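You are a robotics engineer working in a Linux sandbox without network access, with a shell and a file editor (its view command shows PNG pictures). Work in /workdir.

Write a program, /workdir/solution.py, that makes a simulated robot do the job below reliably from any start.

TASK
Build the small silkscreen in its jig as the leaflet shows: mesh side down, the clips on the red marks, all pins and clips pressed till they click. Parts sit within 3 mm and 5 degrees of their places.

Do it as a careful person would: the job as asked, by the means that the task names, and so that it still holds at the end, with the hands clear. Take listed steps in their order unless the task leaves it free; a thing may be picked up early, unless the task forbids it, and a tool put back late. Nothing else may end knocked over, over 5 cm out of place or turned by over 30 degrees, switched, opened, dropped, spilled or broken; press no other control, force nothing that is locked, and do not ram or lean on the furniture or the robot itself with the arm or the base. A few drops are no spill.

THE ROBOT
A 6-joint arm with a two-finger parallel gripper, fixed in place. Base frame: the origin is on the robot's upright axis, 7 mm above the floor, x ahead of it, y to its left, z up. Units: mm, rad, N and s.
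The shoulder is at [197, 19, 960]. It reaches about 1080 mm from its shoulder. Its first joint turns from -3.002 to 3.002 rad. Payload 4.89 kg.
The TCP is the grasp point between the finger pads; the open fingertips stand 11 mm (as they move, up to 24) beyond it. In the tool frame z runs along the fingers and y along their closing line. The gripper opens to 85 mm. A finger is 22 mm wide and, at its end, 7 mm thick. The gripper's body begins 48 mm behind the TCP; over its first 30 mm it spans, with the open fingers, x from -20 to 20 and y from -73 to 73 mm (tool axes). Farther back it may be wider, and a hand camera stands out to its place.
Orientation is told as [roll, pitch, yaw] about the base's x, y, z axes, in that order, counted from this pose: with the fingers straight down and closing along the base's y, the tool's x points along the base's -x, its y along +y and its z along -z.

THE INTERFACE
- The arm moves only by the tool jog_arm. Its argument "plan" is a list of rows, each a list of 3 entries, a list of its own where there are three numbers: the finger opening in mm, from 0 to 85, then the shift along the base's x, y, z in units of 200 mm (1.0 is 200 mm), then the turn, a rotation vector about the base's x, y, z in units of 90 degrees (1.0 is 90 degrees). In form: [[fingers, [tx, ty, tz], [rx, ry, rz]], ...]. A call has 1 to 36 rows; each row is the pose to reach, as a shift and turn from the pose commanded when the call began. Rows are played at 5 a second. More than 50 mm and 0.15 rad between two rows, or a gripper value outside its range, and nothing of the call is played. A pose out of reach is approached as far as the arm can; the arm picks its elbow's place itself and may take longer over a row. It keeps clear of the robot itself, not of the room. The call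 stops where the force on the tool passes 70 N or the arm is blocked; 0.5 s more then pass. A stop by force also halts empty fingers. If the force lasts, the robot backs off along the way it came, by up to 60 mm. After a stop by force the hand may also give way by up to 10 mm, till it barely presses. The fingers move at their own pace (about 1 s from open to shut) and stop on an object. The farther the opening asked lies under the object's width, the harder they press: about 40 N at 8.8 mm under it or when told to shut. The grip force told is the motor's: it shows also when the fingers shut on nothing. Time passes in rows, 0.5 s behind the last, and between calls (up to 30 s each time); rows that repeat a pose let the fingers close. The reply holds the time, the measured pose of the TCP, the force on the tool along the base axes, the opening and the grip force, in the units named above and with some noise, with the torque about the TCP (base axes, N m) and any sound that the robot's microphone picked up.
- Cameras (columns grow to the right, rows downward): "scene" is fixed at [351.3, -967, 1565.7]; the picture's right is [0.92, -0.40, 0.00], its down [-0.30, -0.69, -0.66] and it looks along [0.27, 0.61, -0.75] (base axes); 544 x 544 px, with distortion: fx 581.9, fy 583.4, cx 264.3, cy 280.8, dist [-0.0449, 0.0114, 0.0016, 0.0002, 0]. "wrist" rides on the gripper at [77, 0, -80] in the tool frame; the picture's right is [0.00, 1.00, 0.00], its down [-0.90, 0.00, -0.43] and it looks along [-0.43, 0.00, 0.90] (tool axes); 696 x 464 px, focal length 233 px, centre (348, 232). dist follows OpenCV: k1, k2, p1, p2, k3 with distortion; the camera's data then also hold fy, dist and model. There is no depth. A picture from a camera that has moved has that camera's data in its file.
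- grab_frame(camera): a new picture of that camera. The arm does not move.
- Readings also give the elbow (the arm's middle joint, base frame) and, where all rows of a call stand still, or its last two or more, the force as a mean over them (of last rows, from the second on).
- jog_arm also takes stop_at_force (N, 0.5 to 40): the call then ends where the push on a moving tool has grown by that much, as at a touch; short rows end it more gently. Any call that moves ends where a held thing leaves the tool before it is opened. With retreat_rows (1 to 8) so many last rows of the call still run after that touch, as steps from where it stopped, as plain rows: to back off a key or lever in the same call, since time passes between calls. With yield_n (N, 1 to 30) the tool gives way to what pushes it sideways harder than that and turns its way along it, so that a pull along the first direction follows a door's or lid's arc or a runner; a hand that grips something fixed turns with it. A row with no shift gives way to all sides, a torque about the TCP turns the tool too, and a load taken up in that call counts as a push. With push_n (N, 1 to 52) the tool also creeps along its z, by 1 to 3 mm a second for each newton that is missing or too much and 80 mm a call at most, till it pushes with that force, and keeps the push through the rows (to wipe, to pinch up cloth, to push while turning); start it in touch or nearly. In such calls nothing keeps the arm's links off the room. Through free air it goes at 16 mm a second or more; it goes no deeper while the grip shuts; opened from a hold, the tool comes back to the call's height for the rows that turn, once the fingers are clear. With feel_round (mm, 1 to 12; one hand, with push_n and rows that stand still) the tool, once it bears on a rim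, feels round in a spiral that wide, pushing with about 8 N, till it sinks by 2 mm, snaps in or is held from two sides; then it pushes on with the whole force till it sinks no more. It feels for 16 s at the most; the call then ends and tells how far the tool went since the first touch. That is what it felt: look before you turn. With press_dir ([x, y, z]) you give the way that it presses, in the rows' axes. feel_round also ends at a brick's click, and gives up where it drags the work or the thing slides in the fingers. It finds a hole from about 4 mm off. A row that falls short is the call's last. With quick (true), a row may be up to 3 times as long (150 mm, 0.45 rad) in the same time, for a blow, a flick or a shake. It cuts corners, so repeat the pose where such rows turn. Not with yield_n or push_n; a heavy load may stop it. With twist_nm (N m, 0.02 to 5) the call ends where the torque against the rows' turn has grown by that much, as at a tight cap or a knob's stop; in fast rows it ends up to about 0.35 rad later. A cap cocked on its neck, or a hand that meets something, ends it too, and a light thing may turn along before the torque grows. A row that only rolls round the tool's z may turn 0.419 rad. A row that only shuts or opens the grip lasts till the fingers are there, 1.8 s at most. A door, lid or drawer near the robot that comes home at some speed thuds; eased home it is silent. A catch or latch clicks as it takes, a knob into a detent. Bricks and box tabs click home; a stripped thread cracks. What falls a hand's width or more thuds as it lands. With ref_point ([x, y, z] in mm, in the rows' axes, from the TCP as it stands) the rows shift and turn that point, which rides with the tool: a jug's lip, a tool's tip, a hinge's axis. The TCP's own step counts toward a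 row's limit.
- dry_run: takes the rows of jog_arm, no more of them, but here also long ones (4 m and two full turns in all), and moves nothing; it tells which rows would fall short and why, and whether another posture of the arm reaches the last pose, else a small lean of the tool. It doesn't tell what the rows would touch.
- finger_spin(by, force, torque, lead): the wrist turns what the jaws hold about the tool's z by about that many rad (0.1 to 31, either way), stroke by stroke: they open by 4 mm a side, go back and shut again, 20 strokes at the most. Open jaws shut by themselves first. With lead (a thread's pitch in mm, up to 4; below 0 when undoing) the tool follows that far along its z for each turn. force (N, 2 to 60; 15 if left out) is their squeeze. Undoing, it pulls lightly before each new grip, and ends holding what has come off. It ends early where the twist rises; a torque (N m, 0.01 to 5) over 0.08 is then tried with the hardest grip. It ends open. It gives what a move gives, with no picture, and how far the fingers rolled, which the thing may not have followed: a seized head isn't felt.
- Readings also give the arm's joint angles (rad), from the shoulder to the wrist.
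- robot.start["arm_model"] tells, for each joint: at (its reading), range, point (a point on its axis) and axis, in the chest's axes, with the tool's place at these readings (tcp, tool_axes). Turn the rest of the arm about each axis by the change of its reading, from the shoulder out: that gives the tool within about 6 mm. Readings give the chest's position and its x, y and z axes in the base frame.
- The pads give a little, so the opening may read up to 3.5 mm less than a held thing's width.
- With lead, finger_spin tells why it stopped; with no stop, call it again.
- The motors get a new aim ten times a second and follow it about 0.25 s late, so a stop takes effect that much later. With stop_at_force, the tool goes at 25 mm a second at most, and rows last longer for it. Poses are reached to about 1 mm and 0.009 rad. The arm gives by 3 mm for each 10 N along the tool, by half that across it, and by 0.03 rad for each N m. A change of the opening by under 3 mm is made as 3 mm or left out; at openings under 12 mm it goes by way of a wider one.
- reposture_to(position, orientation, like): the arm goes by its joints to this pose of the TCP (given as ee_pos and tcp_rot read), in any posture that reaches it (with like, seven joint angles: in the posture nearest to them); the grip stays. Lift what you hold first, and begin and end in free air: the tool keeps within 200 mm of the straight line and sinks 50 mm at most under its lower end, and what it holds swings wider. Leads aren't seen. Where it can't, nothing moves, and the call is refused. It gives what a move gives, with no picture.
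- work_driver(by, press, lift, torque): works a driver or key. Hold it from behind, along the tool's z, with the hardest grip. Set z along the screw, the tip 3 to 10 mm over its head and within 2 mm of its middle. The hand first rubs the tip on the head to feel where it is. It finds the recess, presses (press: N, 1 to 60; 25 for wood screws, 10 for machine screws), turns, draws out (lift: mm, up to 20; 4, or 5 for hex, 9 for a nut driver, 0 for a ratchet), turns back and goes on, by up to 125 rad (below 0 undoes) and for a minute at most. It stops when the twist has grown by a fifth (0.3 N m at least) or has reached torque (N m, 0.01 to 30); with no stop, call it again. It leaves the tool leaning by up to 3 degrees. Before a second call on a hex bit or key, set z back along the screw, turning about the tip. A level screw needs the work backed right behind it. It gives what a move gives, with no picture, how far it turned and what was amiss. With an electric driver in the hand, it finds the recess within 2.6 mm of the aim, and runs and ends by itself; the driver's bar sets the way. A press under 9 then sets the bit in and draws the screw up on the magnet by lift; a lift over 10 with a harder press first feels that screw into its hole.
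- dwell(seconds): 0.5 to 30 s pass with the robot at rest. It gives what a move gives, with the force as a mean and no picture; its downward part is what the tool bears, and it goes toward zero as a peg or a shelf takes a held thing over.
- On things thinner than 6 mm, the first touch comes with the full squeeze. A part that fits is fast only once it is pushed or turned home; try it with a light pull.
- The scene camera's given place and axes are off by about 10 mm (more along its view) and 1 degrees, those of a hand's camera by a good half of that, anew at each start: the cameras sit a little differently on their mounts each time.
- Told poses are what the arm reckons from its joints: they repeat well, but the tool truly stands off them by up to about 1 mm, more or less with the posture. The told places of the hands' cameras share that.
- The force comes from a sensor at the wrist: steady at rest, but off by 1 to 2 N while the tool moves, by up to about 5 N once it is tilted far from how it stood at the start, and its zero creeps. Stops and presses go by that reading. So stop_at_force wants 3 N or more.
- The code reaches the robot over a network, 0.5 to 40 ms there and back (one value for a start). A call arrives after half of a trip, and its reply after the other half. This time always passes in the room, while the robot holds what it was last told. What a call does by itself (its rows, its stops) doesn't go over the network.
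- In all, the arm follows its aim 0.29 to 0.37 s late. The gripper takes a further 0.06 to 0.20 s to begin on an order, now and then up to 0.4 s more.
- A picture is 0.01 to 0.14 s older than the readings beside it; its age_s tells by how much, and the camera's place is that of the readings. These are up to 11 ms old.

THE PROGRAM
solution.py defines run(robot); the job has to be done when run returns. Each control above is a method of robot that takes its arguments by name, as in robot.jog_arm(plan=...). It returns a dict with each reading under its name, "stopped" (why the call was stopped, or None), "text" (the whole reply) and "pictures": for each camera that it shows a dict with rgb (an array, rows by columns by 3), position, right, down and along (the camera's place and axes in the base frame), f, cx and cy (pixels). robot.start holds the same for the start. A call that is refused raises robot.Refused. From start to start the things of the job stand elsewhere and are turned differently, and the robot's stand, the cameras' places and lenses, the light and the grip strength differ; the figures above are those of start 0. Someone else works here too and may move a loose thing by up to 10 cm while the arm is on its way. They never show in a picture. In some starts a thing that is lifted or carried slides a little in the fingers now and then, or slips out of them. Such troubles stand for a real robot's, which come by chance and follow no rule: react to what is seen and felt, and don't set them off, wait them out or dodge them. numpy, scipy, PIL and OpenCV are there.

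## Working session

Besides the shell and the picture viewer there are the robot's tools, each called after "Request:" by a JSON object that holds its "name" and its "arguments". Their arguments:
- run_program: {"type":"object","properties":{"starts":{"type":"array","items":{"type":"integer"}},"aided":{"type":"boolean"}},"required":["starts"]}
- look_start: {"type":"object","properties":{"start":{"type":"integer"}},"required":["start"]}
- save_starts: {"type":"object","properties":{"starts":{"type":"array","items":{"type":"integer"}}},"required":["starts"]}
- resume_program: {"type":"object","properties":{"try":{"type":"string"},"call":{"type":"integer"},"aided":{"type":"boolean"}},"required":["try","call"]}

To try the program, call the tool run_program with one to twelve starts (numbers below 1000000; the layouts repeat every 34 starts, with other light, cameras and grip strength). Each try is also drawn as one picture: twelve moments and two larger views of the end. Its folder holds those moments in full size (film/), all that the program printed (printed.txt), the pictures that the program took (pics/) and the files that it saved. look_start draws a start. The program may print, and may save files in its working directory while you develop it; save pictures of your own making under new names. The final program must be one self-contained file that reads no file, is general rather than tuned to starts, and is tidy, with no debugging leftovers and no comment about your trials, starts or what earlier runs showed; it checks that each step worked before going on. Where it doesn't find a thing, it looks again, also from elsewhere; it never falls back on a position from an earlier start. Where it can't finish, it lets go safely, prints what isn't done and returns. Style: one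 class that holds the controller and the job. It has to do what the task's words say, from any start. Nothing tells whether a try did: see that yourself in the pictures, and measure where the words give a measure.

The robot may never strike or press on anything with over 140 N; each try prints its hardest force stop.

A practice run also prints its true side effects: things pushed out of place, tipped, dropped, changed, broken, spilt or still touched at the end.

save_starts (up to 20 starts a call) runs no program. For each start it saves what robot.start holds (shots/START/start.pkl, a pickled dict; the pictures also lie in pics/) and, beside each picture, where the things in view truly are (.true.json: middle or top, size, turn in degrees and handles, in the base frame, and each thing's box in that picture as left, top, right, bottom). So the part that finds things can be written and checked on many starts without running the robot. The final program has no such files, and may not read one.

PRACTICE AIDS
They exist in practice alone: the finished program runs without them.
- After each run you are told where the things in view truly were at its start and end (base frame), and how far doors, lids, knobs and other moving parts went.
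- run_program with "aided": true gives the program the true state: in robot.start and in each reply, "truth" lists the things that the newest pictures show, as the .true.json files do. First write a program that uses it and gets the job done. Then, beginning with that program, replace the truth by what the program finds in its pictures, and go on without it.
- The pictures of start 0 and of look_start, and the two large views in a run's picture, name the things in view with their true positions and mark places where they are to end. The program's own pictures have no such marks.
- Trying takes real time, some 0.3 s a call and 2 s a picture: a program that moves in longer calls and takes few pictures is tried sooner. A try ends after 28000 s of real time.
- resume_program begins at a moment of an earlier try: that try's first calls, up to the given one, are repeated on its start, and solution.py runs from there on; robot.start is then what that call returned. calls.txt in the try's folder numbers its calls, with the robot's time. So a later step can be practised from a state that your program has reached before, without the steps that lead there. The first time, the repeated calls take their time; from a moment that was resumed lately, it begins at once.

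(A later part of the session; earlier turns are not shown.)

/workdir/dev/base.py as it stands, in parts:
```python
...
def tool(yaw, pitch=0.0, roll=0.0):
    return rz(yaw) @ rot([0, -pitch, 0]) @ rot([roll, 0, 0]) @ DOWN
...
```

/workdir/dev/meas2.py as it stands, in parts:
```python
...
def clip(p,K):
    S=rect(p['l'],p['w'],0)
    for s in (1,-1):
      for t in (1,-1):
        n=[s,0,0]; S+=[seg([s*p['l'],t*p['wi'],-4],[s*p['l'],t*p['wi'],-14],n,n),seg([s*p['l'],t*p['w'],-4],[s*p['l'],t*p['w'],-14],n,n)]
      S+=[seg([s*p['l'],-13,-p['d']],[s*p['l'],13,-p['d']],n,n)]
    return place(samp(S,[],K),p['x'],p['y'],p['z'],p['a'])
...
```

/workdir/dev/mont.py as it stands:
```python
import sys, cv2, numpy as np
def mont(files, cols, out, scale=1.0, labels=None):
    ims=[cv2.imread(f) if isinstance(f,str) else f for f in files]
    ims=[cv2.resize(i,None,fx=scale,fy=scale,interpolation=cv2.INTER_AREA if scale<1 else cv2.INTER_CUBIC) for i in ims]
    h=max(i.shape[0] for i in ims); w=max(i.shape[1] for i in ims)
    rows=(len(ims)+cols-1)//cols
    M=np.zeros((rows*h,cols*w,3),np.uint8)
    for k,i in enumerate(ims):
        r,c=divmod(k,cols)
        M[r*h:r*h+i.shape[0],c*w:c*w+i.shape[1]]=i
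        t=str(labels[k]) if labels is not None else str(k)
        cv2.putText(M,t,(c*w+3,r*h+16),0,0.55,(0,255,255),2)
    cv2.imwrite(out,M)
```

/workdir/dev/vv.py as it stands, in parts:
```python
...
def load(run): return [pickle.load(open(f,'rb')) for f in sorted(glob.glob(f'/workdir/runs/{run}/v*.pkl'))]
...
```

View /workdir/view/a.png

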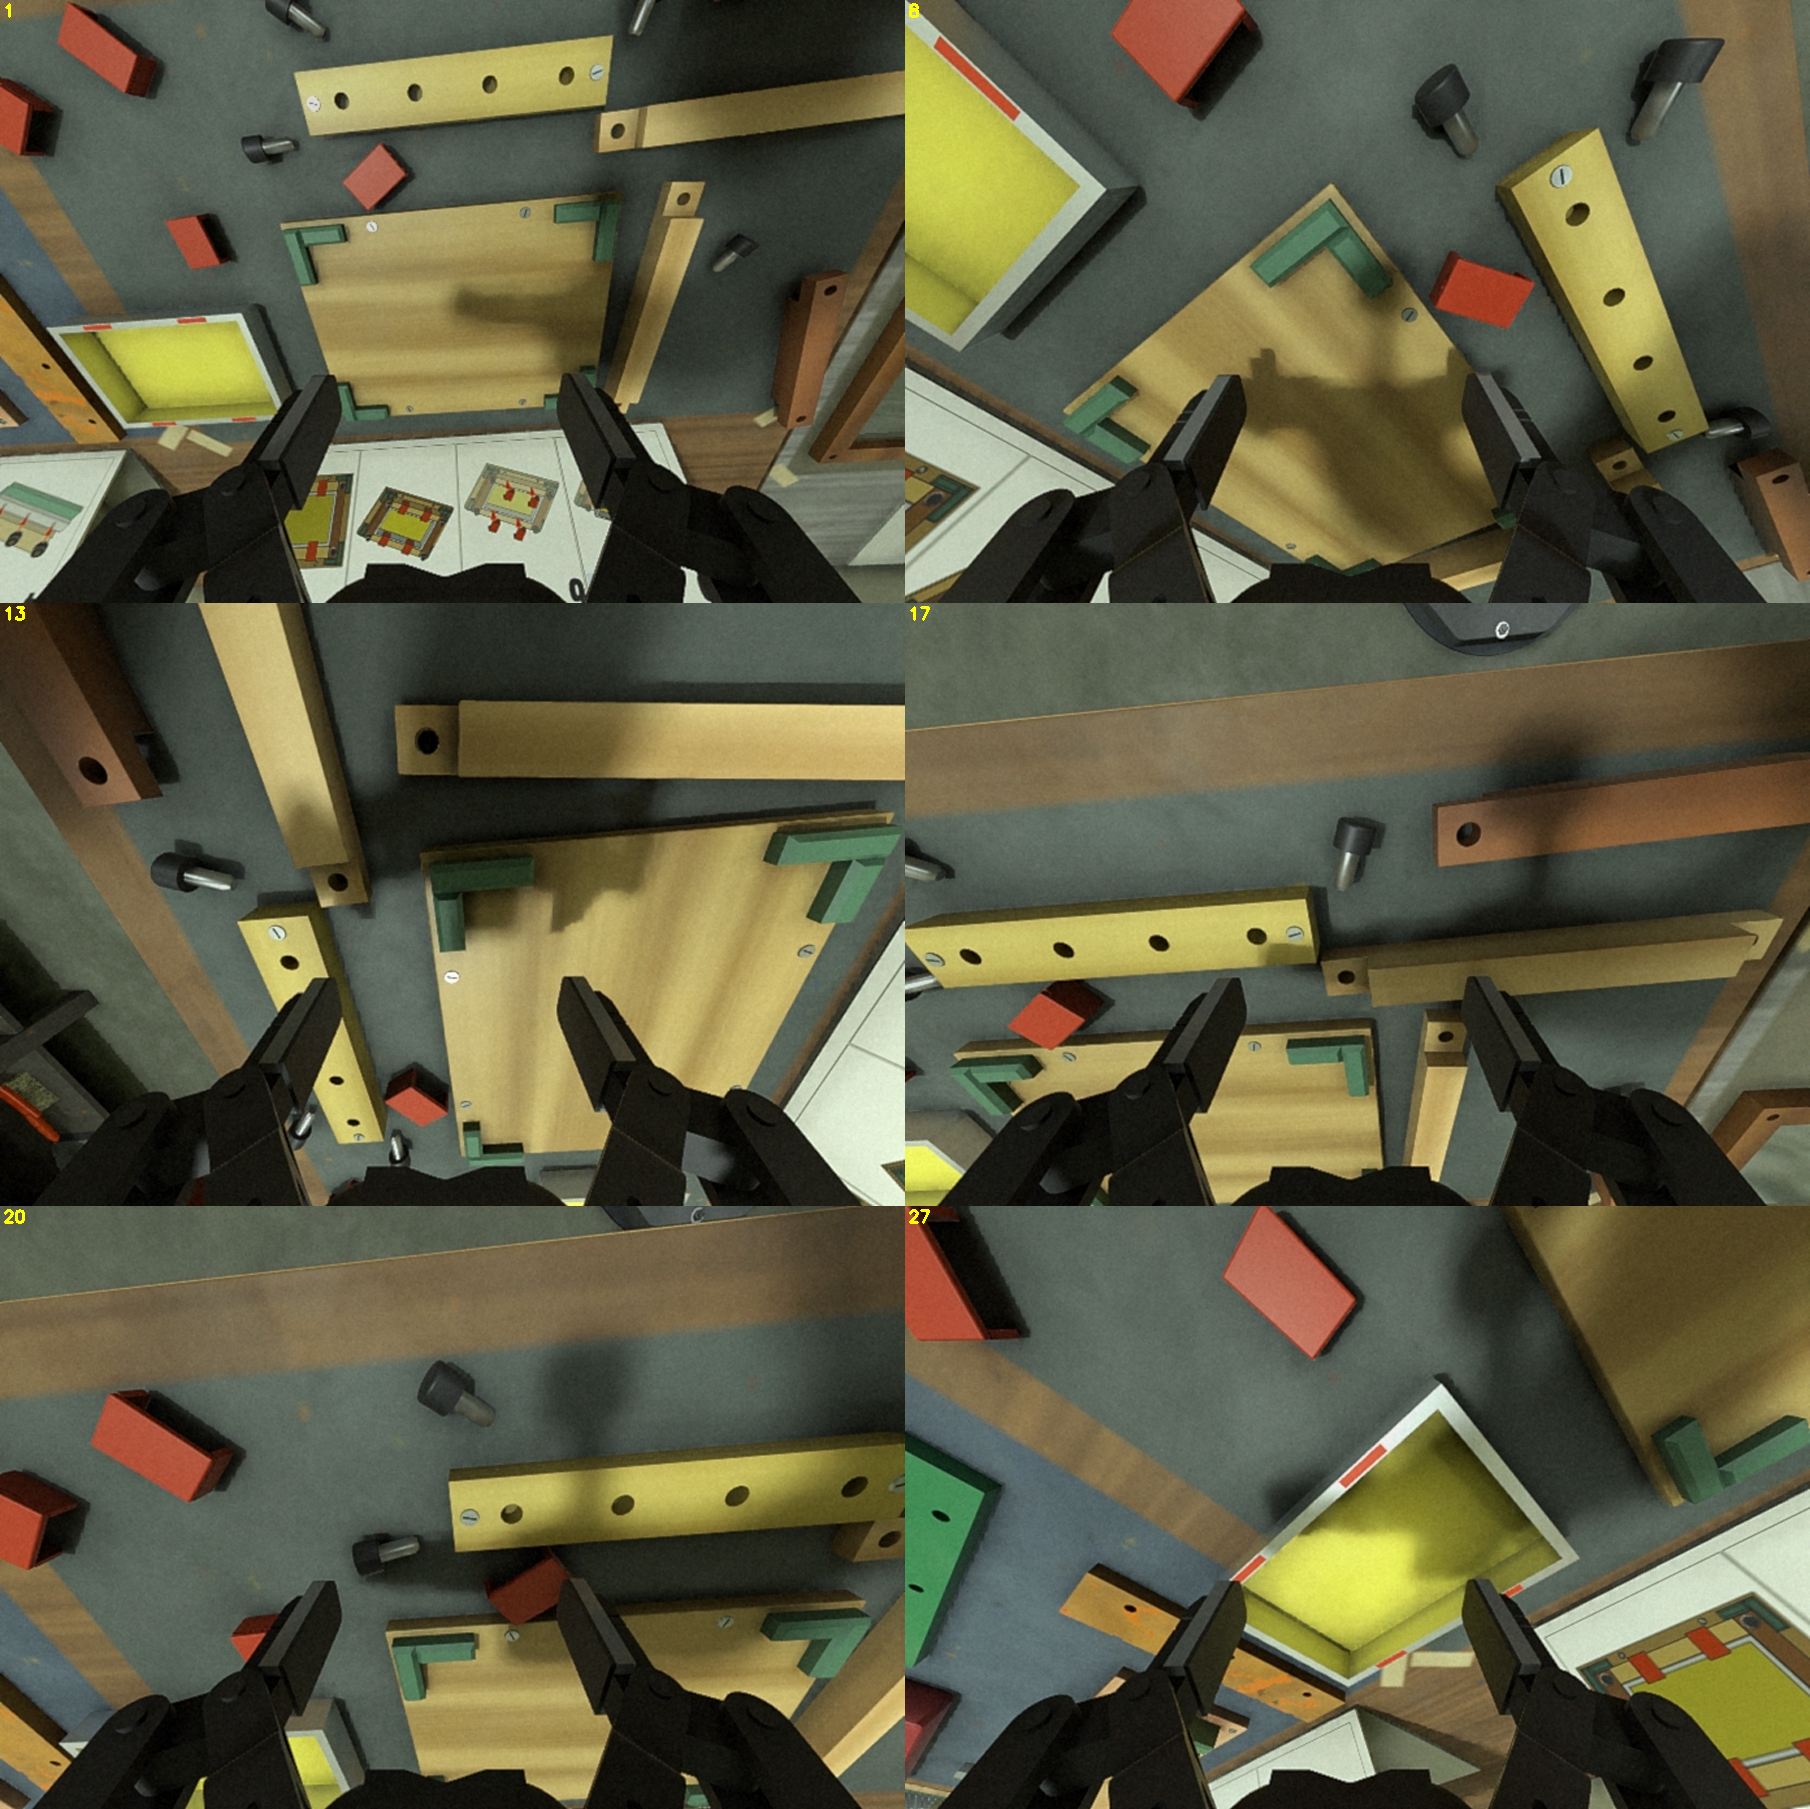

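```bash
cd /workdir; python - <<'E'
import pickle,numpy as np,sys
d=pickle.load(open('shots/0/start.pkl','rb'))
print(d.keys())
m=d['arm_model']
print(m)
sys.path.insert(0,'dev')
from vv import *
W=load('007_start0')
mont([W[i]['pic']['rgb'][:,:,::-1] for i in range(16)],4,'view/a.png',0.7,labels=[f"{i} {W[i]['tag']} {W[i]['g']}" for i in range(16)])
E
```

```text
dict_keys(['stopped', 'text', 't', 'ee_pos', 'tcp_rot', 'wrist_force', 'moment', 'width', 'gripper_force', 'joint angles', 'elbow', 'chest position', 'chest axes', 'pictures', 'arm_model'])
{'at': [-1.43082, -0.04712, 0.0, 1.84359, 1.79699, 1.57045, -1.4296], 'range': [[-2.96706, 2.96706], [-1.65806, 1.95477], [0.0, 0.0], [0.03491, 2.86234], [-1.15192, 4.76475], [-2.96706, 2.96706], [-3.05433, 3.05433]], 'point': [[60.0, 0.0, 0.0], [196.7, 19.3, 0.0], [196.7, 19.3, 0.0], [64.1, 20.8, 424.5], [117.4, -357.5, 336.8], [243.2, -339.8, 336.8], [257.2, -438.9, 236.9]], 'axis': [[0.0, 0.0, 1.0], [0.9902, 0.1395, 0.0], [0.0, 0.0, 0.0], [0.9902, 0.1395, 0.0], [-0.9902, -0.1395, 0.0], [-0.1395, 0.9902, -0.0005], [0.0004, -0.0005, -1.0]], 'slides': [False, False, False, False, False, False, False], 'tcp': [257.3, -439.0, 94.8], 'tool_axes': [[-1.0, 0.0012, -0.0004], [0.0012, 1.0, -0.0005], [0.0004, -0.0005, -1.0]]}
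```

View /workdir/view/a.png

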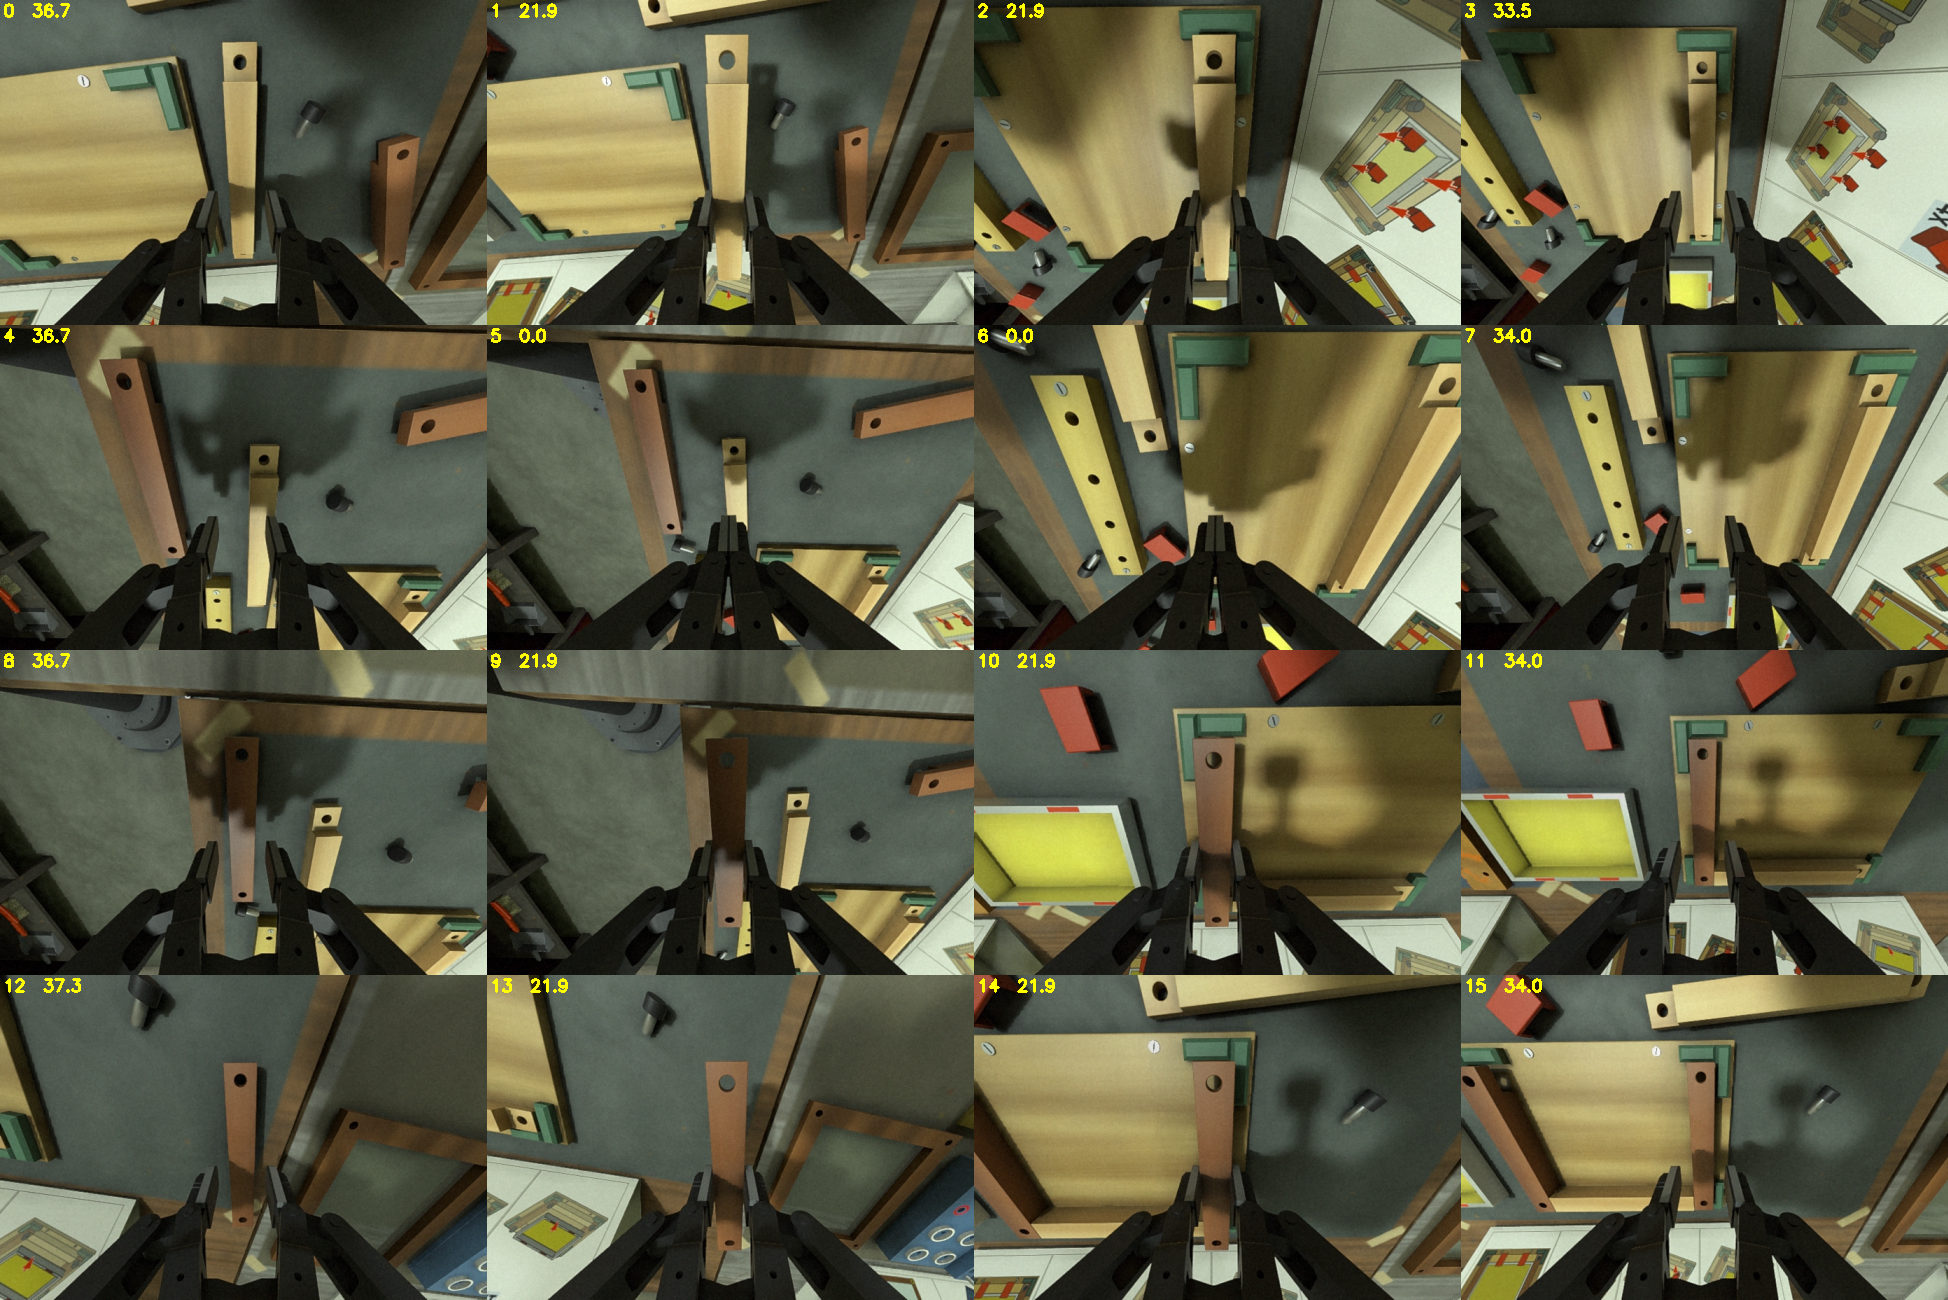

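```bash
cd /workdir; cat > src/a_head.py <<'E'
"""Builds the small silkscreen in its jig: long bars, short bars, pins, mesh panel, clips.

Units are mm, rad and N. Poses are 4 x 4 matrices in the robot's base frame. The jig's frame
has its origin in the middle of the board's top, x along the long bars and y away from the robot.
Parts are found and measured by fitting their edges to the hand camera's pictures.
"""
import itertools
from types import SimpleNamespace

import cv2
import numpy as np
from scipy.spatial.transform import Rotation

X, Y, Z = np.eye(3)
SIGNS = (1, -1)
CORNERS = list(itertools.product(SIGNS, SIGNS))
DOWN = np.diag([-1.0, 1.0, -1.0])

BENCH_GUESS = 738.0
BOARD, RACK_HEIGHT, BAR_HEIGHT, CLIP_HEIGHT, HEAD_HEIGHT = 9.0, 16.0, 20.0, 14.7, 11.0
RACK_AT = (-10.0, -165.0)


# ---- Poses and boxes ----

def rot(vector):
    return cv2.Rodrigues(np.asarray(vector, float))[0]


def rotvec(matrix):
    return Rotation.from_matrix(matrix[:3, :3]).as_rotvec()


def pose(position=(0, 0, 0), turn=(0, 0, 0)):
    """A pose from a position and a rotation vector or matrix."""
    out = np.eye(4)
    out[:3, :3] = turn if np.ndim(turn) == 2 else rot(turn)
    out[:3, 3] = position
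    return out


def inverse(frame):
    return pose(-frame[:3, :3].T @ frame[:3, 3], frame[:3, :3].T)


def apply(frame, points):
    return np.asarray(points, float) @ frame[:3, :3].T + frame[:3, 3]


def shifted(frame, shift):
    return pose(frame[:3, 3] + shift, frame[:3, :3])


def nudged(frame, twist):
    """The pose shifted by twist[:3] and turned about its own origin by twist[3:]."""
    return pose(frame[:3, 3] + twist[:3], rot(twist[3:]) @ frame[:3, :3])


def difference(frame, reference):
    """The twist that nudges reference into frame."""
    return np.r_[frame[:3, 3] - reference[:3, 3], rotvec(frame @ inverse(reference))]


def heading(frame, axis=0):
    return np.arctan2(frame[1, axis], frame[0, axis])


def wrap(angle):
    return (angle + np.pi) % (2 * np.pi) - np.pi


def unit(vectors):
    return vectors / np.maximum(np.linalg.norm(vectors, axis=-1, keepdims=True), 1e-9)


def norm(vector):
    return float(np.linalg.norm(vector))


def box(x, y, z):
    """A box from three ranges. Its rows are the three axes, the middle and the half sizes."""
    low, high = np.array([x, y, z], float).T
    return np.vstack([np.eye(3), (low + high) / 2, abs(high - low) / 2])


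def beam(start, end, across, half):
    along = unit(end - start)
    return np.array([along, across, np.cross(along, across), (start + end) / 2,
                     [norm(end - start) / 2, half, half]])


def moved(frame, boxes):
    out = np.array(boxes, float)
    out[:, :4] = out[:, :4] @ frame[:3, :3].T
    out[:, 3] += frame[:3, 3]
    return out


def gaps(boxes, others, far=30.0):
    """For each box its distance from the nearest of the others; below 0 where they overlap."""
    offset = others[None, :, 3] - boxes[:, None, 3]
    outside = np.maximum(abs(np.einsum("ijk,jak->ija", offset, others[:, :3])) - others[:, 4], 0)
    rough = np.linalg.norm(outside, axis=2) - np.linalg.norm(boxes[:, 4], axis=1)[:, None]
    i, j = np.nonzero(rough < far)
    out = np.full(len(boxes), far)
    if len(i):
        a, b = boxes[i], others[j]
        mixed = unit(np.cross(a[:, :3, None], b[:, None, :3] + 1e-7)).reshape(-1, 9, 3)
        axes = np.concatenate([a[:, :3], b[:, :3], mixed], axis=1)
        span = sum(abs(axes @ c[:, :3].transpose(0, 2, 1)) @ c[:, 4, :, None] for c in (a, b))
        np.minimum.at(out, i, (abs(axes @ offset[i, j, :, None]) - span).max(axis=(1, 2)))
    return out


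def hidden(eye, points, boxes, slack=0.4):
    """Which of the points lie behind or inside one of the boxes, seen from the eye."""
    if len(boxes) == 0 or len(points) == 0:
        return np.zeros(len(points), bool)
    start = np.einsum("bak,bk->ba", boxes[:, :3], eye - boxes[:, 3])
    way = ((points - eye) @ boxes[:, :3].reshape(-1, 3).T).reshape(len(points), -1, 3) + 1e-9
    middle, half = -start / way, (boxes[:, 4] - slack) / abs(way)
    enter, leave = (middle - half).max(axis=2), (middle + half).min(axis=2)
    return ((enter < leave) & (enter < 1) & (enter > 0)).any(axis=1)
E
cat > src/b_shapes.py <<'E'


# ---- Shapes: boxes for their bulk, and edge samples of (point, tangent, face normal) ----

def line(start, end, normal):
    start, end = np.array(start, float), np.array(end, float)
    length, along = norm(end - start), unit(end - start)
    count = int(np.clip(length / 3.5, 1, 18))
    steps = np.linspace(2.0, length - 2.0, count) if count > 1 else [length / 2]
    return [(start + step * along, along, normal) for step in steps]


def face(corners, normal):
    return sum((line(a, b, normal) for a, b in zip(corners, corners[1:] + corners[:1])), [])


def rectangle(half_x, half_y, z, normal=Z):
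    return face([(half_x, half_y, z), (-half_x, half_y, z), (-half_x, -half_y, z), (half_x, -half_y, z)], normal)


def ring(x, y, z, radius, normal=Z):
    spokes = [rot(Z * angle) @ X for angle in np.arange(12) * np.pi / 6]
    return [((x, y, z) + radius * spoke, np.cross(Z, spoke), normal) for spoke in spokes]


def prism(right_side, half):
    """The edges of a profile in x and z, given by its right side from below, drawn out along y."""
    profile = right_side + [(-x, z) for x, z in right_side[::-1]]
    edges = sum((face([(x, s * half, z) for x, z in profile], s * Y) for s in SIGNS), [])
    for (a, b), (c, d) in zip(profile, profile[1:] + profile[:1]):
        edges += face([(a, half, b), (c, half, d), (c, -half, d), (a, -half, b)], unit(np.array([d - b, 0.0, a - c])))
    return edges


def shape(boxes, edges):
    return SimpleNamespace(boxes=np.array(boxes), edges=np.array(edges, float))


def jig_shape():
    boxes, edges = [box((-122, 122), (-97, 97), (-BOARD, 0))], rectangle(122, 97, 0)
    for s, t in CORNERS:
        boxes += [box((s * 75.2, s * 117.8), (t * 80.9, t * 92.9), (0, 9)),
                  box((s * 105.8, s * 117.8), (t * 50.4, t * 92.9), (0, 9))]
        edges += ring(s * 55, t * 89, 0.3, 3.7)
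        edges += line((s * 75.2, t * 80.9, 0), (s * 105.8, t * 80.9, 0), -t * Y)
        edges += line((s * 105.8, t * 50.4, 0), (s * 105.8, t * 80.9, 0), -s * X)
        edges += line((s * 75.2, t * 80.9, 0), (s * 75.2, t * 92.9, 0), -s * X)
        edges += line((s * 105.8, t * 50.4, 0), (s * 117.8, t * 50.4, 0), -t * Y)
    return shape(boxes, edges)


def rack_shape():
    holes = sum((ring(x, 0, RACK_HEIGHT, 4.1) for x in (-66, -22, 22, 66)), [])
    return shape([box((-90, 90), (-16, 16), (0, RACK_HEIGHT))], rectangle(90, 16, RACK_HEIGHT) + holes)


def bar_shape(length, shoulder, lap):
    """A bar with half laps at both ends; lap is the range of heights that they keep."""
    low, high = (length, shoulder) if lap[0] == 0 else (shoulder, length)
    edges = prism([(low, 0), (low, 10), (high, 10), (high, BAR_HEIGHT)], 11)
    for s in SIGNS:
        edges += ring(s * (length - 11), 0, lap[0], 4.1, -Z) + ring(s * (length - 11), 0, lap[1], 4.1)
    return shape([box((-shoulder, shoulder), (-11, 11), (0, BAR_HEIGHT)), box((-length, length), (-11, 11), lap)], edges)


def panel_shape():
    boxes = [box((-82.2, 82.2), (-57.2, 57.2), (0, 1.5))]
    edges = rectangle(82.2, 57.2, BAR_HEIGHT) + rectangle(76.1, 51.1, BAR_HEIGHT)
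    for s in SIGNS:
        boxes += [box((-82.2, 82.2), (s * 51.1, s * 57.2), (0, BAR_HEIGHT)),
                  box((s * 76.1, s * 82.2), (-57.2, 57.2), (0, BAR_HEIGHT))]
    for (s, t), x in itertools.product(CORNERS, (28, 52)):
        edges += line((s * x, t * 51.1, BAR_HEIGHT), (s * x, t * 57.2, BAR_HEIGHT), Z) * 2
    return shape(boxes, edges)


def clip_shape():
    boxes = [box((-18.1, 18.1), (-12, 12), (12.2, CLIP_HEIGHT))]
    boxes += [box((s * 14.9, s * 18.1), (-12, 12), (0, CLIP_HEIGHT)) for s in SIGNS]
    return shape(boxes, prism([(14.9, 12.2), (14.9, 0), (18.1, 0), (18.1, CLIP_HEIGHT)], 12))


def pin_shape():
    return shape([box((-7.5, 7.5), (-7.5, 7.5), (0, HEAD_HEIGHT)), box((-3.5, 3.5), (-3.5, 3.5), (-18, 0))], [])


def pin_outline(eye):
    """A pin's outline seen from the eye, both in the pin's frame, whose origin is under the head."""
    toward = unit(eye * (1, 1, 0) + 1e-6)
    side, slope = np.cross(Z, toward), eye[2] / (norm(eye[:2]) + 1e-6)
    edges = []
    for s in SIGNS:
        edges += [(s * 8 * side + z * Z, Z) for z in (1.5, 3.5, 5.5, 7.5, 9.5)]
        edges += [(s * 4 * side - z * Z, Z) for z in np.arange(2.0, 15.0, 2.0) if z > (6.9 * slope + 1 if slope > 0 else -6.9 * slope)]
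        edges += [(s * 3.15 * side - 16.5 * Z, unit(s * 1.7 * side + 3 * Z))] * (slope < 2)
    far = -toward if slope > 0 else toward
    for z, radius, middle, count in ((HEAD_HEIGHT, 8, far, 9), (0, 8, -far, 9), (-18, 2.3, -far, 3)):
        for angle in np.linspace(-1, 1, count) * (1.25 if count > 3 else 0.7):
            spoke = rot(Z * angle) @ middle
            if z >= 0 or slope < 2:
                edges.append((radius * spoke + z * Z, np.cross(Z, spoke)))
    return np.array([(point, tangent, unit(eye)) for point, tangent in edges])


SHAPES = {"jig": jig_shape(), "rack": rack_shape(), "long bar": bar_shape(105, 82.6, (0, 10)),
          "short bar": bar_shape(80, 57.6, (10, 20)), "panel": panel_shape(), "clip": clip_shape(), "pin": pin_shape()}


def thing(kind, place):
    return SimpleNamespace(kind=kind, pose=place)


def bulk(things):
    return np.concatenate([np.zeros((0, 5, 3))] + [moved(item.pose, SHAPES[item.kind].boxes) for item in things])
E
cat > src/c_arm.py <<'E'


# ---- The hand and the arm ----

def fingertip(opening):
    """How far the fingertips stand beyond the TCP."""
    return np.sqrt(57.5 ** 2 - (opening / 2 - 5.7) ** 2) - 33


def hand_boxes(opening):
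    """The hand in the tool's frame; the first two boxes are the finger pads."""
    tip, y = fingertip(opening), opening / 2
    boxes = [box((-11, 11), (s * y, s * (y + 7.5)), (tip - 38, tip)) for s in SIGNS]
    for s in SIGNS:
        boxes += [box((-9, 9), (s * y, s * (y + 11)), (tip - 38, tip - 9)),
                  box((-9, 9), (s * y, s * (y + 19)), (tip - 45, tip - 18)),
                  box((-14, 14), (s * (y + 2), s * (y + 32)), (tip - 58, tip - 33)),
                  box((-20, 20), (s * (y * 0.5 + 5), s * (y * 0.3 + 61)), (-92, tip - 55))]
    return np.array(boxes + [box((-38, 38), (-40, 40), (-300, -72)), box((38, 100), (-22, 22), (-112, -70)),
                             box((-70, -38), (-20, 20), (-128, -82))])


def posture(tool):
    """The arm's posture for a tool pose, with the elbow and the wrist up."""
    axis = tool[:3, 2]
    wrist = tool[:3, 3] - 242 * axis - (60, 0, 960)
    swing = np.arctan2(wrist[1], wrist[0]) - np.arcsin(134 / max(norm(wrist[:2]), 135))
    ahead, left = np.array([[np.cos(swing), np.sin(swing), 0], [-np.sin(swing), np.cos(swing), 0]])
    out = unit(np.cross(axis, left))
    end = wrist - 100 * out
    stretch = np.hypot(end @ ahead, end[2])
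    roll = np.arctan2(out @ tool[:3, 1], -out @ tool[:3, 0])
    return SimpleNamespace(swing=swing, roll=roll, stretch=stretch, ahead=ahead, left=left, out=out, end=end,
                           feasible=280 < stretch < 806 and abs(roll) < 2.95 and abs(swing) < 2.9)


def arm_boxes(tool):
    """The wrist joints and the forearm in the base frame."""
    arm = posture(tool)
    spread = np.arccos(np.clip((425 ** 2 + arm.stretch ** 2 - 392 ** 2) / (2 * 425 * arm.stretch), -1, 1))
    rise = np.arctan2(arm.end[2], arm.end @ arm.ahead) + spread
    end = arm.end + (60, 0, 960)
    elbow = 425 * (np.cos(rise) * arm.ahead + np.sin(rise) * Z) + (60, 0, 960)
    return np.array([beam(end - 55 * arm.out, end + 100 * arm.out, arm.left, 38),
                     beam(end - 185 * arm.left, end, arm.out, 42),
                     beam(end - 134 * arm.left, elbow, arm.left, 42)])


def lean_and_yaw(tool):
    """A tool's lean from straight down as a rotation vector, and its yaw within the wrist's range."""
    axis = np.cross(-Z, tool[:3, 2])
    lean = unit(axis) * np.arctan2(norm(axis), -tool[2, 2])
    arm = posture(tool)
    middle = arm.swing - arm.roll
    return lean, middle + wrap(heading(rot(-lean) @ tool[:3, :3] @ DOWN) - middle)


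def tool_pose(position, yaw, lean=(0, 0, 0)):
    """A tool pose; with no lean the fingers point down and the camera lies opposite to yaw."""
    return pose(position, rot(lean) @ rot(Z * yaw) @ DOWN)


def between(start, goal, step=47.0, turn=0.14):
    """Poses in even steps from start to goal, turning the way that the wrist's range allows."""
    (lean, yaw), (last_lean, last_yaw) = lean_and_yaw(start), lean_and_yaw(goal)
    shift, tilt, spin = goal[:3, 3] - start[:3, 3], last_lean - lean, last_yaw - yaw
    count = int(max(norm(shift) / step, np.hypot(norm(tilt) + 0.6 * abs(spin) * min(norm(tilt), 0.5), spin) / turn)) + 1
    return [tool_pose(start[:3, 3] + shift * k, yaw + spin * k, lean + tilt * k) for k in np.arange(1, count + 1) / count]
E
cat > src/d_vision.py <<'E'


# ---- Pictures ----

def make_view(picture, tool=None, opening=0.0):
    """A picture with its camera, its colours evened out for edge finding, and the hand in it."""
    smooth = cv2.GaussianBlur(picture["rgb"].astype(np.float32), (0, 0), 0.6)
    mix = np.array([[0.58, 1.6, 1.0], [0.58, -1.6, 1.0], [0.58, 0.0, -2.0]], np.float32)
    told = pose(picture["position"], np.array([picture["right"], picture["down"], picture["along"]]).T)
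    hand = np.zeros((0, 5, 3)) if tool is None else moved(tool, hand_boxes(opening)[:-2])
    return SimpleNamespace(rgb=smooth, tones=np.sqrt(smooth + 5) @ mix, told=told, camera=told, tool=tool, hand=hand,
                           focal=np.array([picture["f"], picture.get("fy", picture["f"])]),
                           centre=np.array([picture["cx"], picture["cy"]]), dist=picture.get("dist"))


def project(view, points):
    local = apply(inverse(view.camera), points)
    flat = local[..., :2] / np.maximum(local[..., 2:], 1.0)
    if view.dist is not None:
        square = np.minimum((flat ** 2).sum(axis=-1, keepdims=True), 1.0)
        flat = flat * (1 + view.dist[0] * square + view.dist[1] * square ** 2)
    return flat * view.focal + view.centre


def inside(view, pixels, border=2):
    return ((pixels > border) & (pixels < np.array(view.rgb.shape[1::-1]) - 1 - border)).all(axis=-1)


def sample(image, pixels):
    flat = pixels.reshape(len(pixels), -1, 2).astype(np.float32)
    values = cv2.remap(image, flat, None, cv2.INTER_LINEAR, borderMode=cv2.BORDER_REPLICATE)
    return values.reshape(pixels.shape[:-1] + image.shape[2:])


def free_of_hand(view):
    """An image that is 1 where the hand doesn't cover the picture."""
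    mask = np.ones(view.rgb.shape[:2], np.uint8)
    signs = np.array(list(itertools.product(SIGNS, repeat=3)))
    for part in view.hand[:-1]:
        corners = project(view, part[3] + (signs * (part[4] + 1.5)) @ part[:3])
        cv2.fillConvexPoly(mask, cv2.convexHull(np.clip(corners, -3000, 3000).astype(np.int32)), 0)
    if len(view.hand):
        mask[-45:] = 0
    return mask


def rectify(view, image, frame, xs, ys):
    """The image as it lies on the x-y plane of a frame, and where on that plane it is valid."""
    grid = np.dstack([*np.meshgrid(xs, ys), np.zeros((len(ys), len(xs)))])
    pixels = project(view, apply(frame, grid))
    return sample(image, pixels), inside(view, pixels) & (sample(free_of_hand(view), pixels) > 0)


def spot_jig(view, middle, reach, step):
    """The best match, on the level of middle, for four green guides round a plain board."""
    xs = np.arange(-reach, reach + step, step)
    image, valid = rectify(view, np.log(view.rgb + 8), pose(middle), xs, xs)
    valid = valid.astype(np.float32)
    green, warm = (image[..., 1] - image[..., 0]) * valid, (image[..., 0] - image[..., 2]) * valid
    grid = np.dstack(np.meshgrid(*[np.arange(-140, 141, step)] * 2))

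    def mean(values, mask):
        return cv2.filter2D(values, -1, (mask / mask.sum()).astype(np.float32), borderType=cv2.BORDER_CONSTANT)

    best = (-np.inf, None)
    for angle in np.radians(np.arange(0, 180, step)):
        x, y = np.moveaxis(grid @ rot(Z * angle)[:2, :2], 2, 0)
        guides = (abs(x) < 119) & (abs(y) < 94) & (abs(x) > 75) & (abs(y) > 50) & ((abs(x) > 106) | (abs(y) > 81))
        board = (abs(x) < 100) & (abs(y) < 75)
        level = mean(green, board)
        spread = np.sqrt(np.maximum(mean(green ** 2, board) - level ** 2, 0))
        score = np.min([mean(green, guides & (x * s > 0) & (y * t > 0)) for s, t in CORNERS], axis=0) - level - 2 * spread
        score = np.minimum(score, mean(warm, board) - mean(warm, guides)) * (mean(valid, board | guides) > 0.97)
        row, column = np.unravel_index(score.argmax(), score.shape)
        if score[row, column] > best[0]:
            place = middle + np.array([xs[column], xs[row], 0])
            outward = (rot(Z * angle) @ Y) @ (place - 60 * X) > 0
            best = (score[row, column], pose(place, Z * (angle if outward else angle - np.pi)))
    return best


def trace(view, item, radius, blockers):
    """Looks within radius pixels of each visible edge sample of a thing for an edge in the picture."""
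    eye = view.camera[:3, 3]
    own_eye = apply(inverse(item.pose), eye)
    if item.kind == "pin":
        edges = pin_outline(own_eye)
    else:
        edges = SHAPES[item.kind].edges
        edges = edges[(unit(own_eye - edges[:, 0]) * edges[:, 2]).sum(axis=1) > 0.3]
        blockers = np.concatenate([blockers, bulk([item])])
    points = apply(item.pose, edges[:, 0])
    keep = inside(view, project(view, points), radius + 2) & ((points - eye) @ view.camera[:3, 2] > 30)
    keep[keep] = ~(hidden(eye, points[keep], blockers) | hidden(eye, points[keep], view.hand[:-1], -0.7))
    if keep.sum() < 4:
        return None
    edges, points = edges[keep], points[keep]
    pixels = project(view, points)
    along = unit(project(view, points + 0.3 * edges[:, 1] @ item.pose[:3, :3].T) - pixels)
    across = along[:, ::-1] * (-1, 1)
    offsets = np.arange(-radius - 1.5, radius + 1.51, 0.5)
    spots = pixels[:, None, None] + offsets[:, None, None] * across[:, None, None] \
        + np.array([-1.2, 0, 1.2])[:, None] * along[:, None, None]
    profile = sample(view.tones, spots).mean(axis=2)
    slope, offsets = np.linalg.norm(profile[:, 2:] - profile[:, :-2], axis=2), offsets[2:-2]
    before, middle, after = slope[:, :-2], slope[:, 1:-1], slope[:, 2:]
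    peaks = np.where((middle >= before) & (middle >= after), middle, 0)
    pick = np.arange(len(points)), np.argmax(np.sqrt(peaks) * np.exp(-(offsets / radius) ** 2), axis=1)
    bend = np.minimum(before[pick] - 2 * middle[pick] + after[pick], -1e-6)
    miss = offsets[pick[1]] + np.clip(0.25 * (before[pick] - after[pick]) / bend, -0.5, 0.5)
    local = apply(inverse(view.camera), points)
    pull = np.c_[across, -(across * local[:, :2]).sum(axis=1) / local[:, 2]] * view.focal[0] / local[:, 2:]
    return SimpleNamespace(edges=edges, points=points, local=local, pull=pull, miss=miss, strength=peaks[pick])


def evidence(view, item, radius, blockers):
    """Normal equations of one view for a twist of the thing and a twist of the camera on its mount."""
    seen = trace(view, item, radius, blockers)
    if seen is None:
        return np.zeros((12, 12)), np.zeros(12)
    pull = seen.pull @ view.camera[:3, :3].T
    rows = np.c_[pull, np.cross(seen.points - item.pose[:3, 3], pull), -seen.pull, -np.cross(seen.local, seen.pull)]
    weights = np.clip(seen.strength / 0.5 - 0.4, 0, 1) / (1 + (seen.miss / (0.3 * radius)) ** 2) / (0.35 * radius) ** 2
    matrix, vector = rows.T @ (rows * weights[:, None]), rows.T @ (weights * seen.miss)
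    wobble = np.diag(np.repeat([0.15, 0.0004], 3) ** -2.0)
    share = matrix[:, 6:] @ np.linalg.inv(matrix[6:, 6:] + wobble)
    return matrix - share @ matrix[6:], vector - share @ vector[6:]


def fit(item, views, spread, radii, blockers=np.zeros((0, 5, 3)), axes=np.eye(3)):
    """Moves a thing onto its edges in the views. spread: how far it may be off along and about axes."""
    start, frame = item.pose, np.kron(np.eye(2), axes)
    prior = frame @ np.diag(np.asarray(spread, float) ** -2) @ frame.T
    for radius in radii:
        matrix, vector = map(sum, zip(*[evidence(view, item, radius, blockers) for view in views]))
        item.pose = nudged(item.pose, np.linalg.solve(matrix[:6, :6] + prior, vector[:6] - prior @ difference(item.pose, start)))


def support(item, views, blockers=np.zeros((0, 5, 3))):
    """The share of a thing's visible edge samples that lie on an edge in the views, and their count."""
    seen = [found for found in (trace(view, item, 1.5, blockers) for view in views) if found]
    hits = np.concatenate([[]] + [np.clip(s.strength / 0.5 - 0.4, 0, 1) * np.exp(-(s.miss / 0.9) ** 2) for s in seen])
    return hits.sum() / max(len(hits), 1), len(hits)
E
cat > dev/lib.py <<'E'
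import sys,glob,pickle,time,json,os
sys.path.insert(0,'/workdir/dev')
from mont import mont
for _f in sorted(glob.glob('/workdir/src/*.py')): exec(compile(open(_f).read(),_f,'exec'))
np.set_printoptions(precision=3,suppress=True,linewidth=170)
def oldviews(run):
    out=[]
    for f in sorted(glob.glob(f'/workdir/runs/{run}/v*.pkl')):
        r=pickle.load(open(f,'rb'))
        if r['pic']['rgb'].shape[1]==696: out.append(make_view(r['pic'],pose(r['p'],r['R']),r['g']))
    return out
def show(view,items=(),S=1.5,blockers=np.zeros((0,5,3)),hand=False,radius=1.5,crop=None,half=60):
    im=((np.clip(view.rgb,0,255)[:,:,::-1]/255)**0.8*255).astype(np.uint8)
    if hand: im[free_of_hand(view)==0]+=np.array([60,0,0],np.uint8)
    o=np.zeros(2); size=(int(im.shape[1]*S),int(im.shape[0]*S))
    if crop is not None: o=project(view,np.array(crop,float))-half; size=(int(2*half*S),)*2
    im=cv2.warpAffine(im,np.array([[S,0,-o[0]*S],[0,S,-o[1]*S]]),size,flags=cv2.INTER_CUBIC)
    for it in items:
        s=trace(view,it,radius,blockers)
        if s is None: continue
        for u,m,g in zip(project(view,s.points),s.miss,s.strength):
            c=(0,255,0) if abs(m)<0.8 and g>0.4 else (255,0,255)
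            cv2.circle(im,tuple(np.round((u-o)*S).astype(int).tolist()),1,c,-1)
    return im
E
cat > dev/t3.py <<'E'
exec(open('/workdir/dev/lib.py').read())
V=oldviews('006_start0'); W=oldviews('007_start0')
M=pose([1.9,-5.6,-2.1],[-0.0028,-0.0018,0.0063])
for v in V+W: v.camera=v.told@M
jig=thing('jig',pose([695,-395,741.7],Z*np.radians(-85.3)))
t=time.time(); fit(jig,V[:20],[5,5,5,.01,.01,.05],(4,3,2,1.5)); print(time.time()-t,jig.pose[:3,3],rotvec(jig.pose),support(jig,V[:20]))
items=[jig]
for k,c in (('long bar',(687,-241,-1)),('long bar',(541,-201,96)),('short bar',(470,-180,-83)),('short bar',(724,-95,-162)),('panel',(739,-644,-86)),('clip',(509,-599,48)),('clip',(578,-451,-50)),('clip',(621,-587,8)),('rack',(530,-398,-85.3))):
    it=thing(k,pose([c[0],c[1],732.7],Z*np.radians(c[2]))); near=[v for v in V if norm(v.camera[:3,3]-it.pose[:3,3])<300]
    fit(it,near,[3,3,2,.02,.02,.05],(4,3,2,1.5,1.5)); print(k,it.pose[:3,3],rotvec(it.pose),support(it,near)); items.append(it)
mont([show(V[1],items,1.3,hand=True),show(V[8],items,1.3,hand=True),show(W[0],items,1.3,hand=True),show(W[1],[],1.3,hand=True),show(W[5],[],1.3,hand=True),show(V[13],items,1.3)],2,'view/a.png')
E
python dev/t3.py
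```

```text
0.07672500610351562 [ 695.124 -395.356  741.732] [ 0.001 -0.001 -1.489] (np.float64(0.8268083348959054), 1873)
long bar [ 687.631 -241.116  732.849] [ 0.006 -0.001 -0.014] (np.float64(0.8332248975656377), 1179)
long bar [ 542.004 -200.975  732.742] [-0.002 -0.002  1.681] (np.float64(0.8707208040198383), 765)
short bar [ 470.652 -180.027  732.491] [-0.003  0.002 -1.446] (np.float64(0.7252547452925764), 368)
short bar [725.346 -93.048 731.401] [-0.001  0.012 -2.827] (np.float64(0.8527715553461758), 136)
panel [ 739.037 -644.086  732.935] [ 0.001 -0.001 -1.494] (np.float64(0.7310836330696784), 808)
clip [ 509.112 -599.478  732.798] [0.01  0.001 0.841] (np.float64(0.7216249998882415), 505)
clip [ 578.365 -451.024  732.867] [ 0.002 -0.008 -0.881] (np.float64(0.709287658167833), 1057)
clip [ 621.131 -587.667  732.744] [ 0.005 -0.003  0.144] (np.float64(0.7598674368826036), 679)
rack [ 529.887 -398.671  732.971] [-0.007  0.005 -1.49 ] (np.float64(0.7955653011701821), 1774)
```

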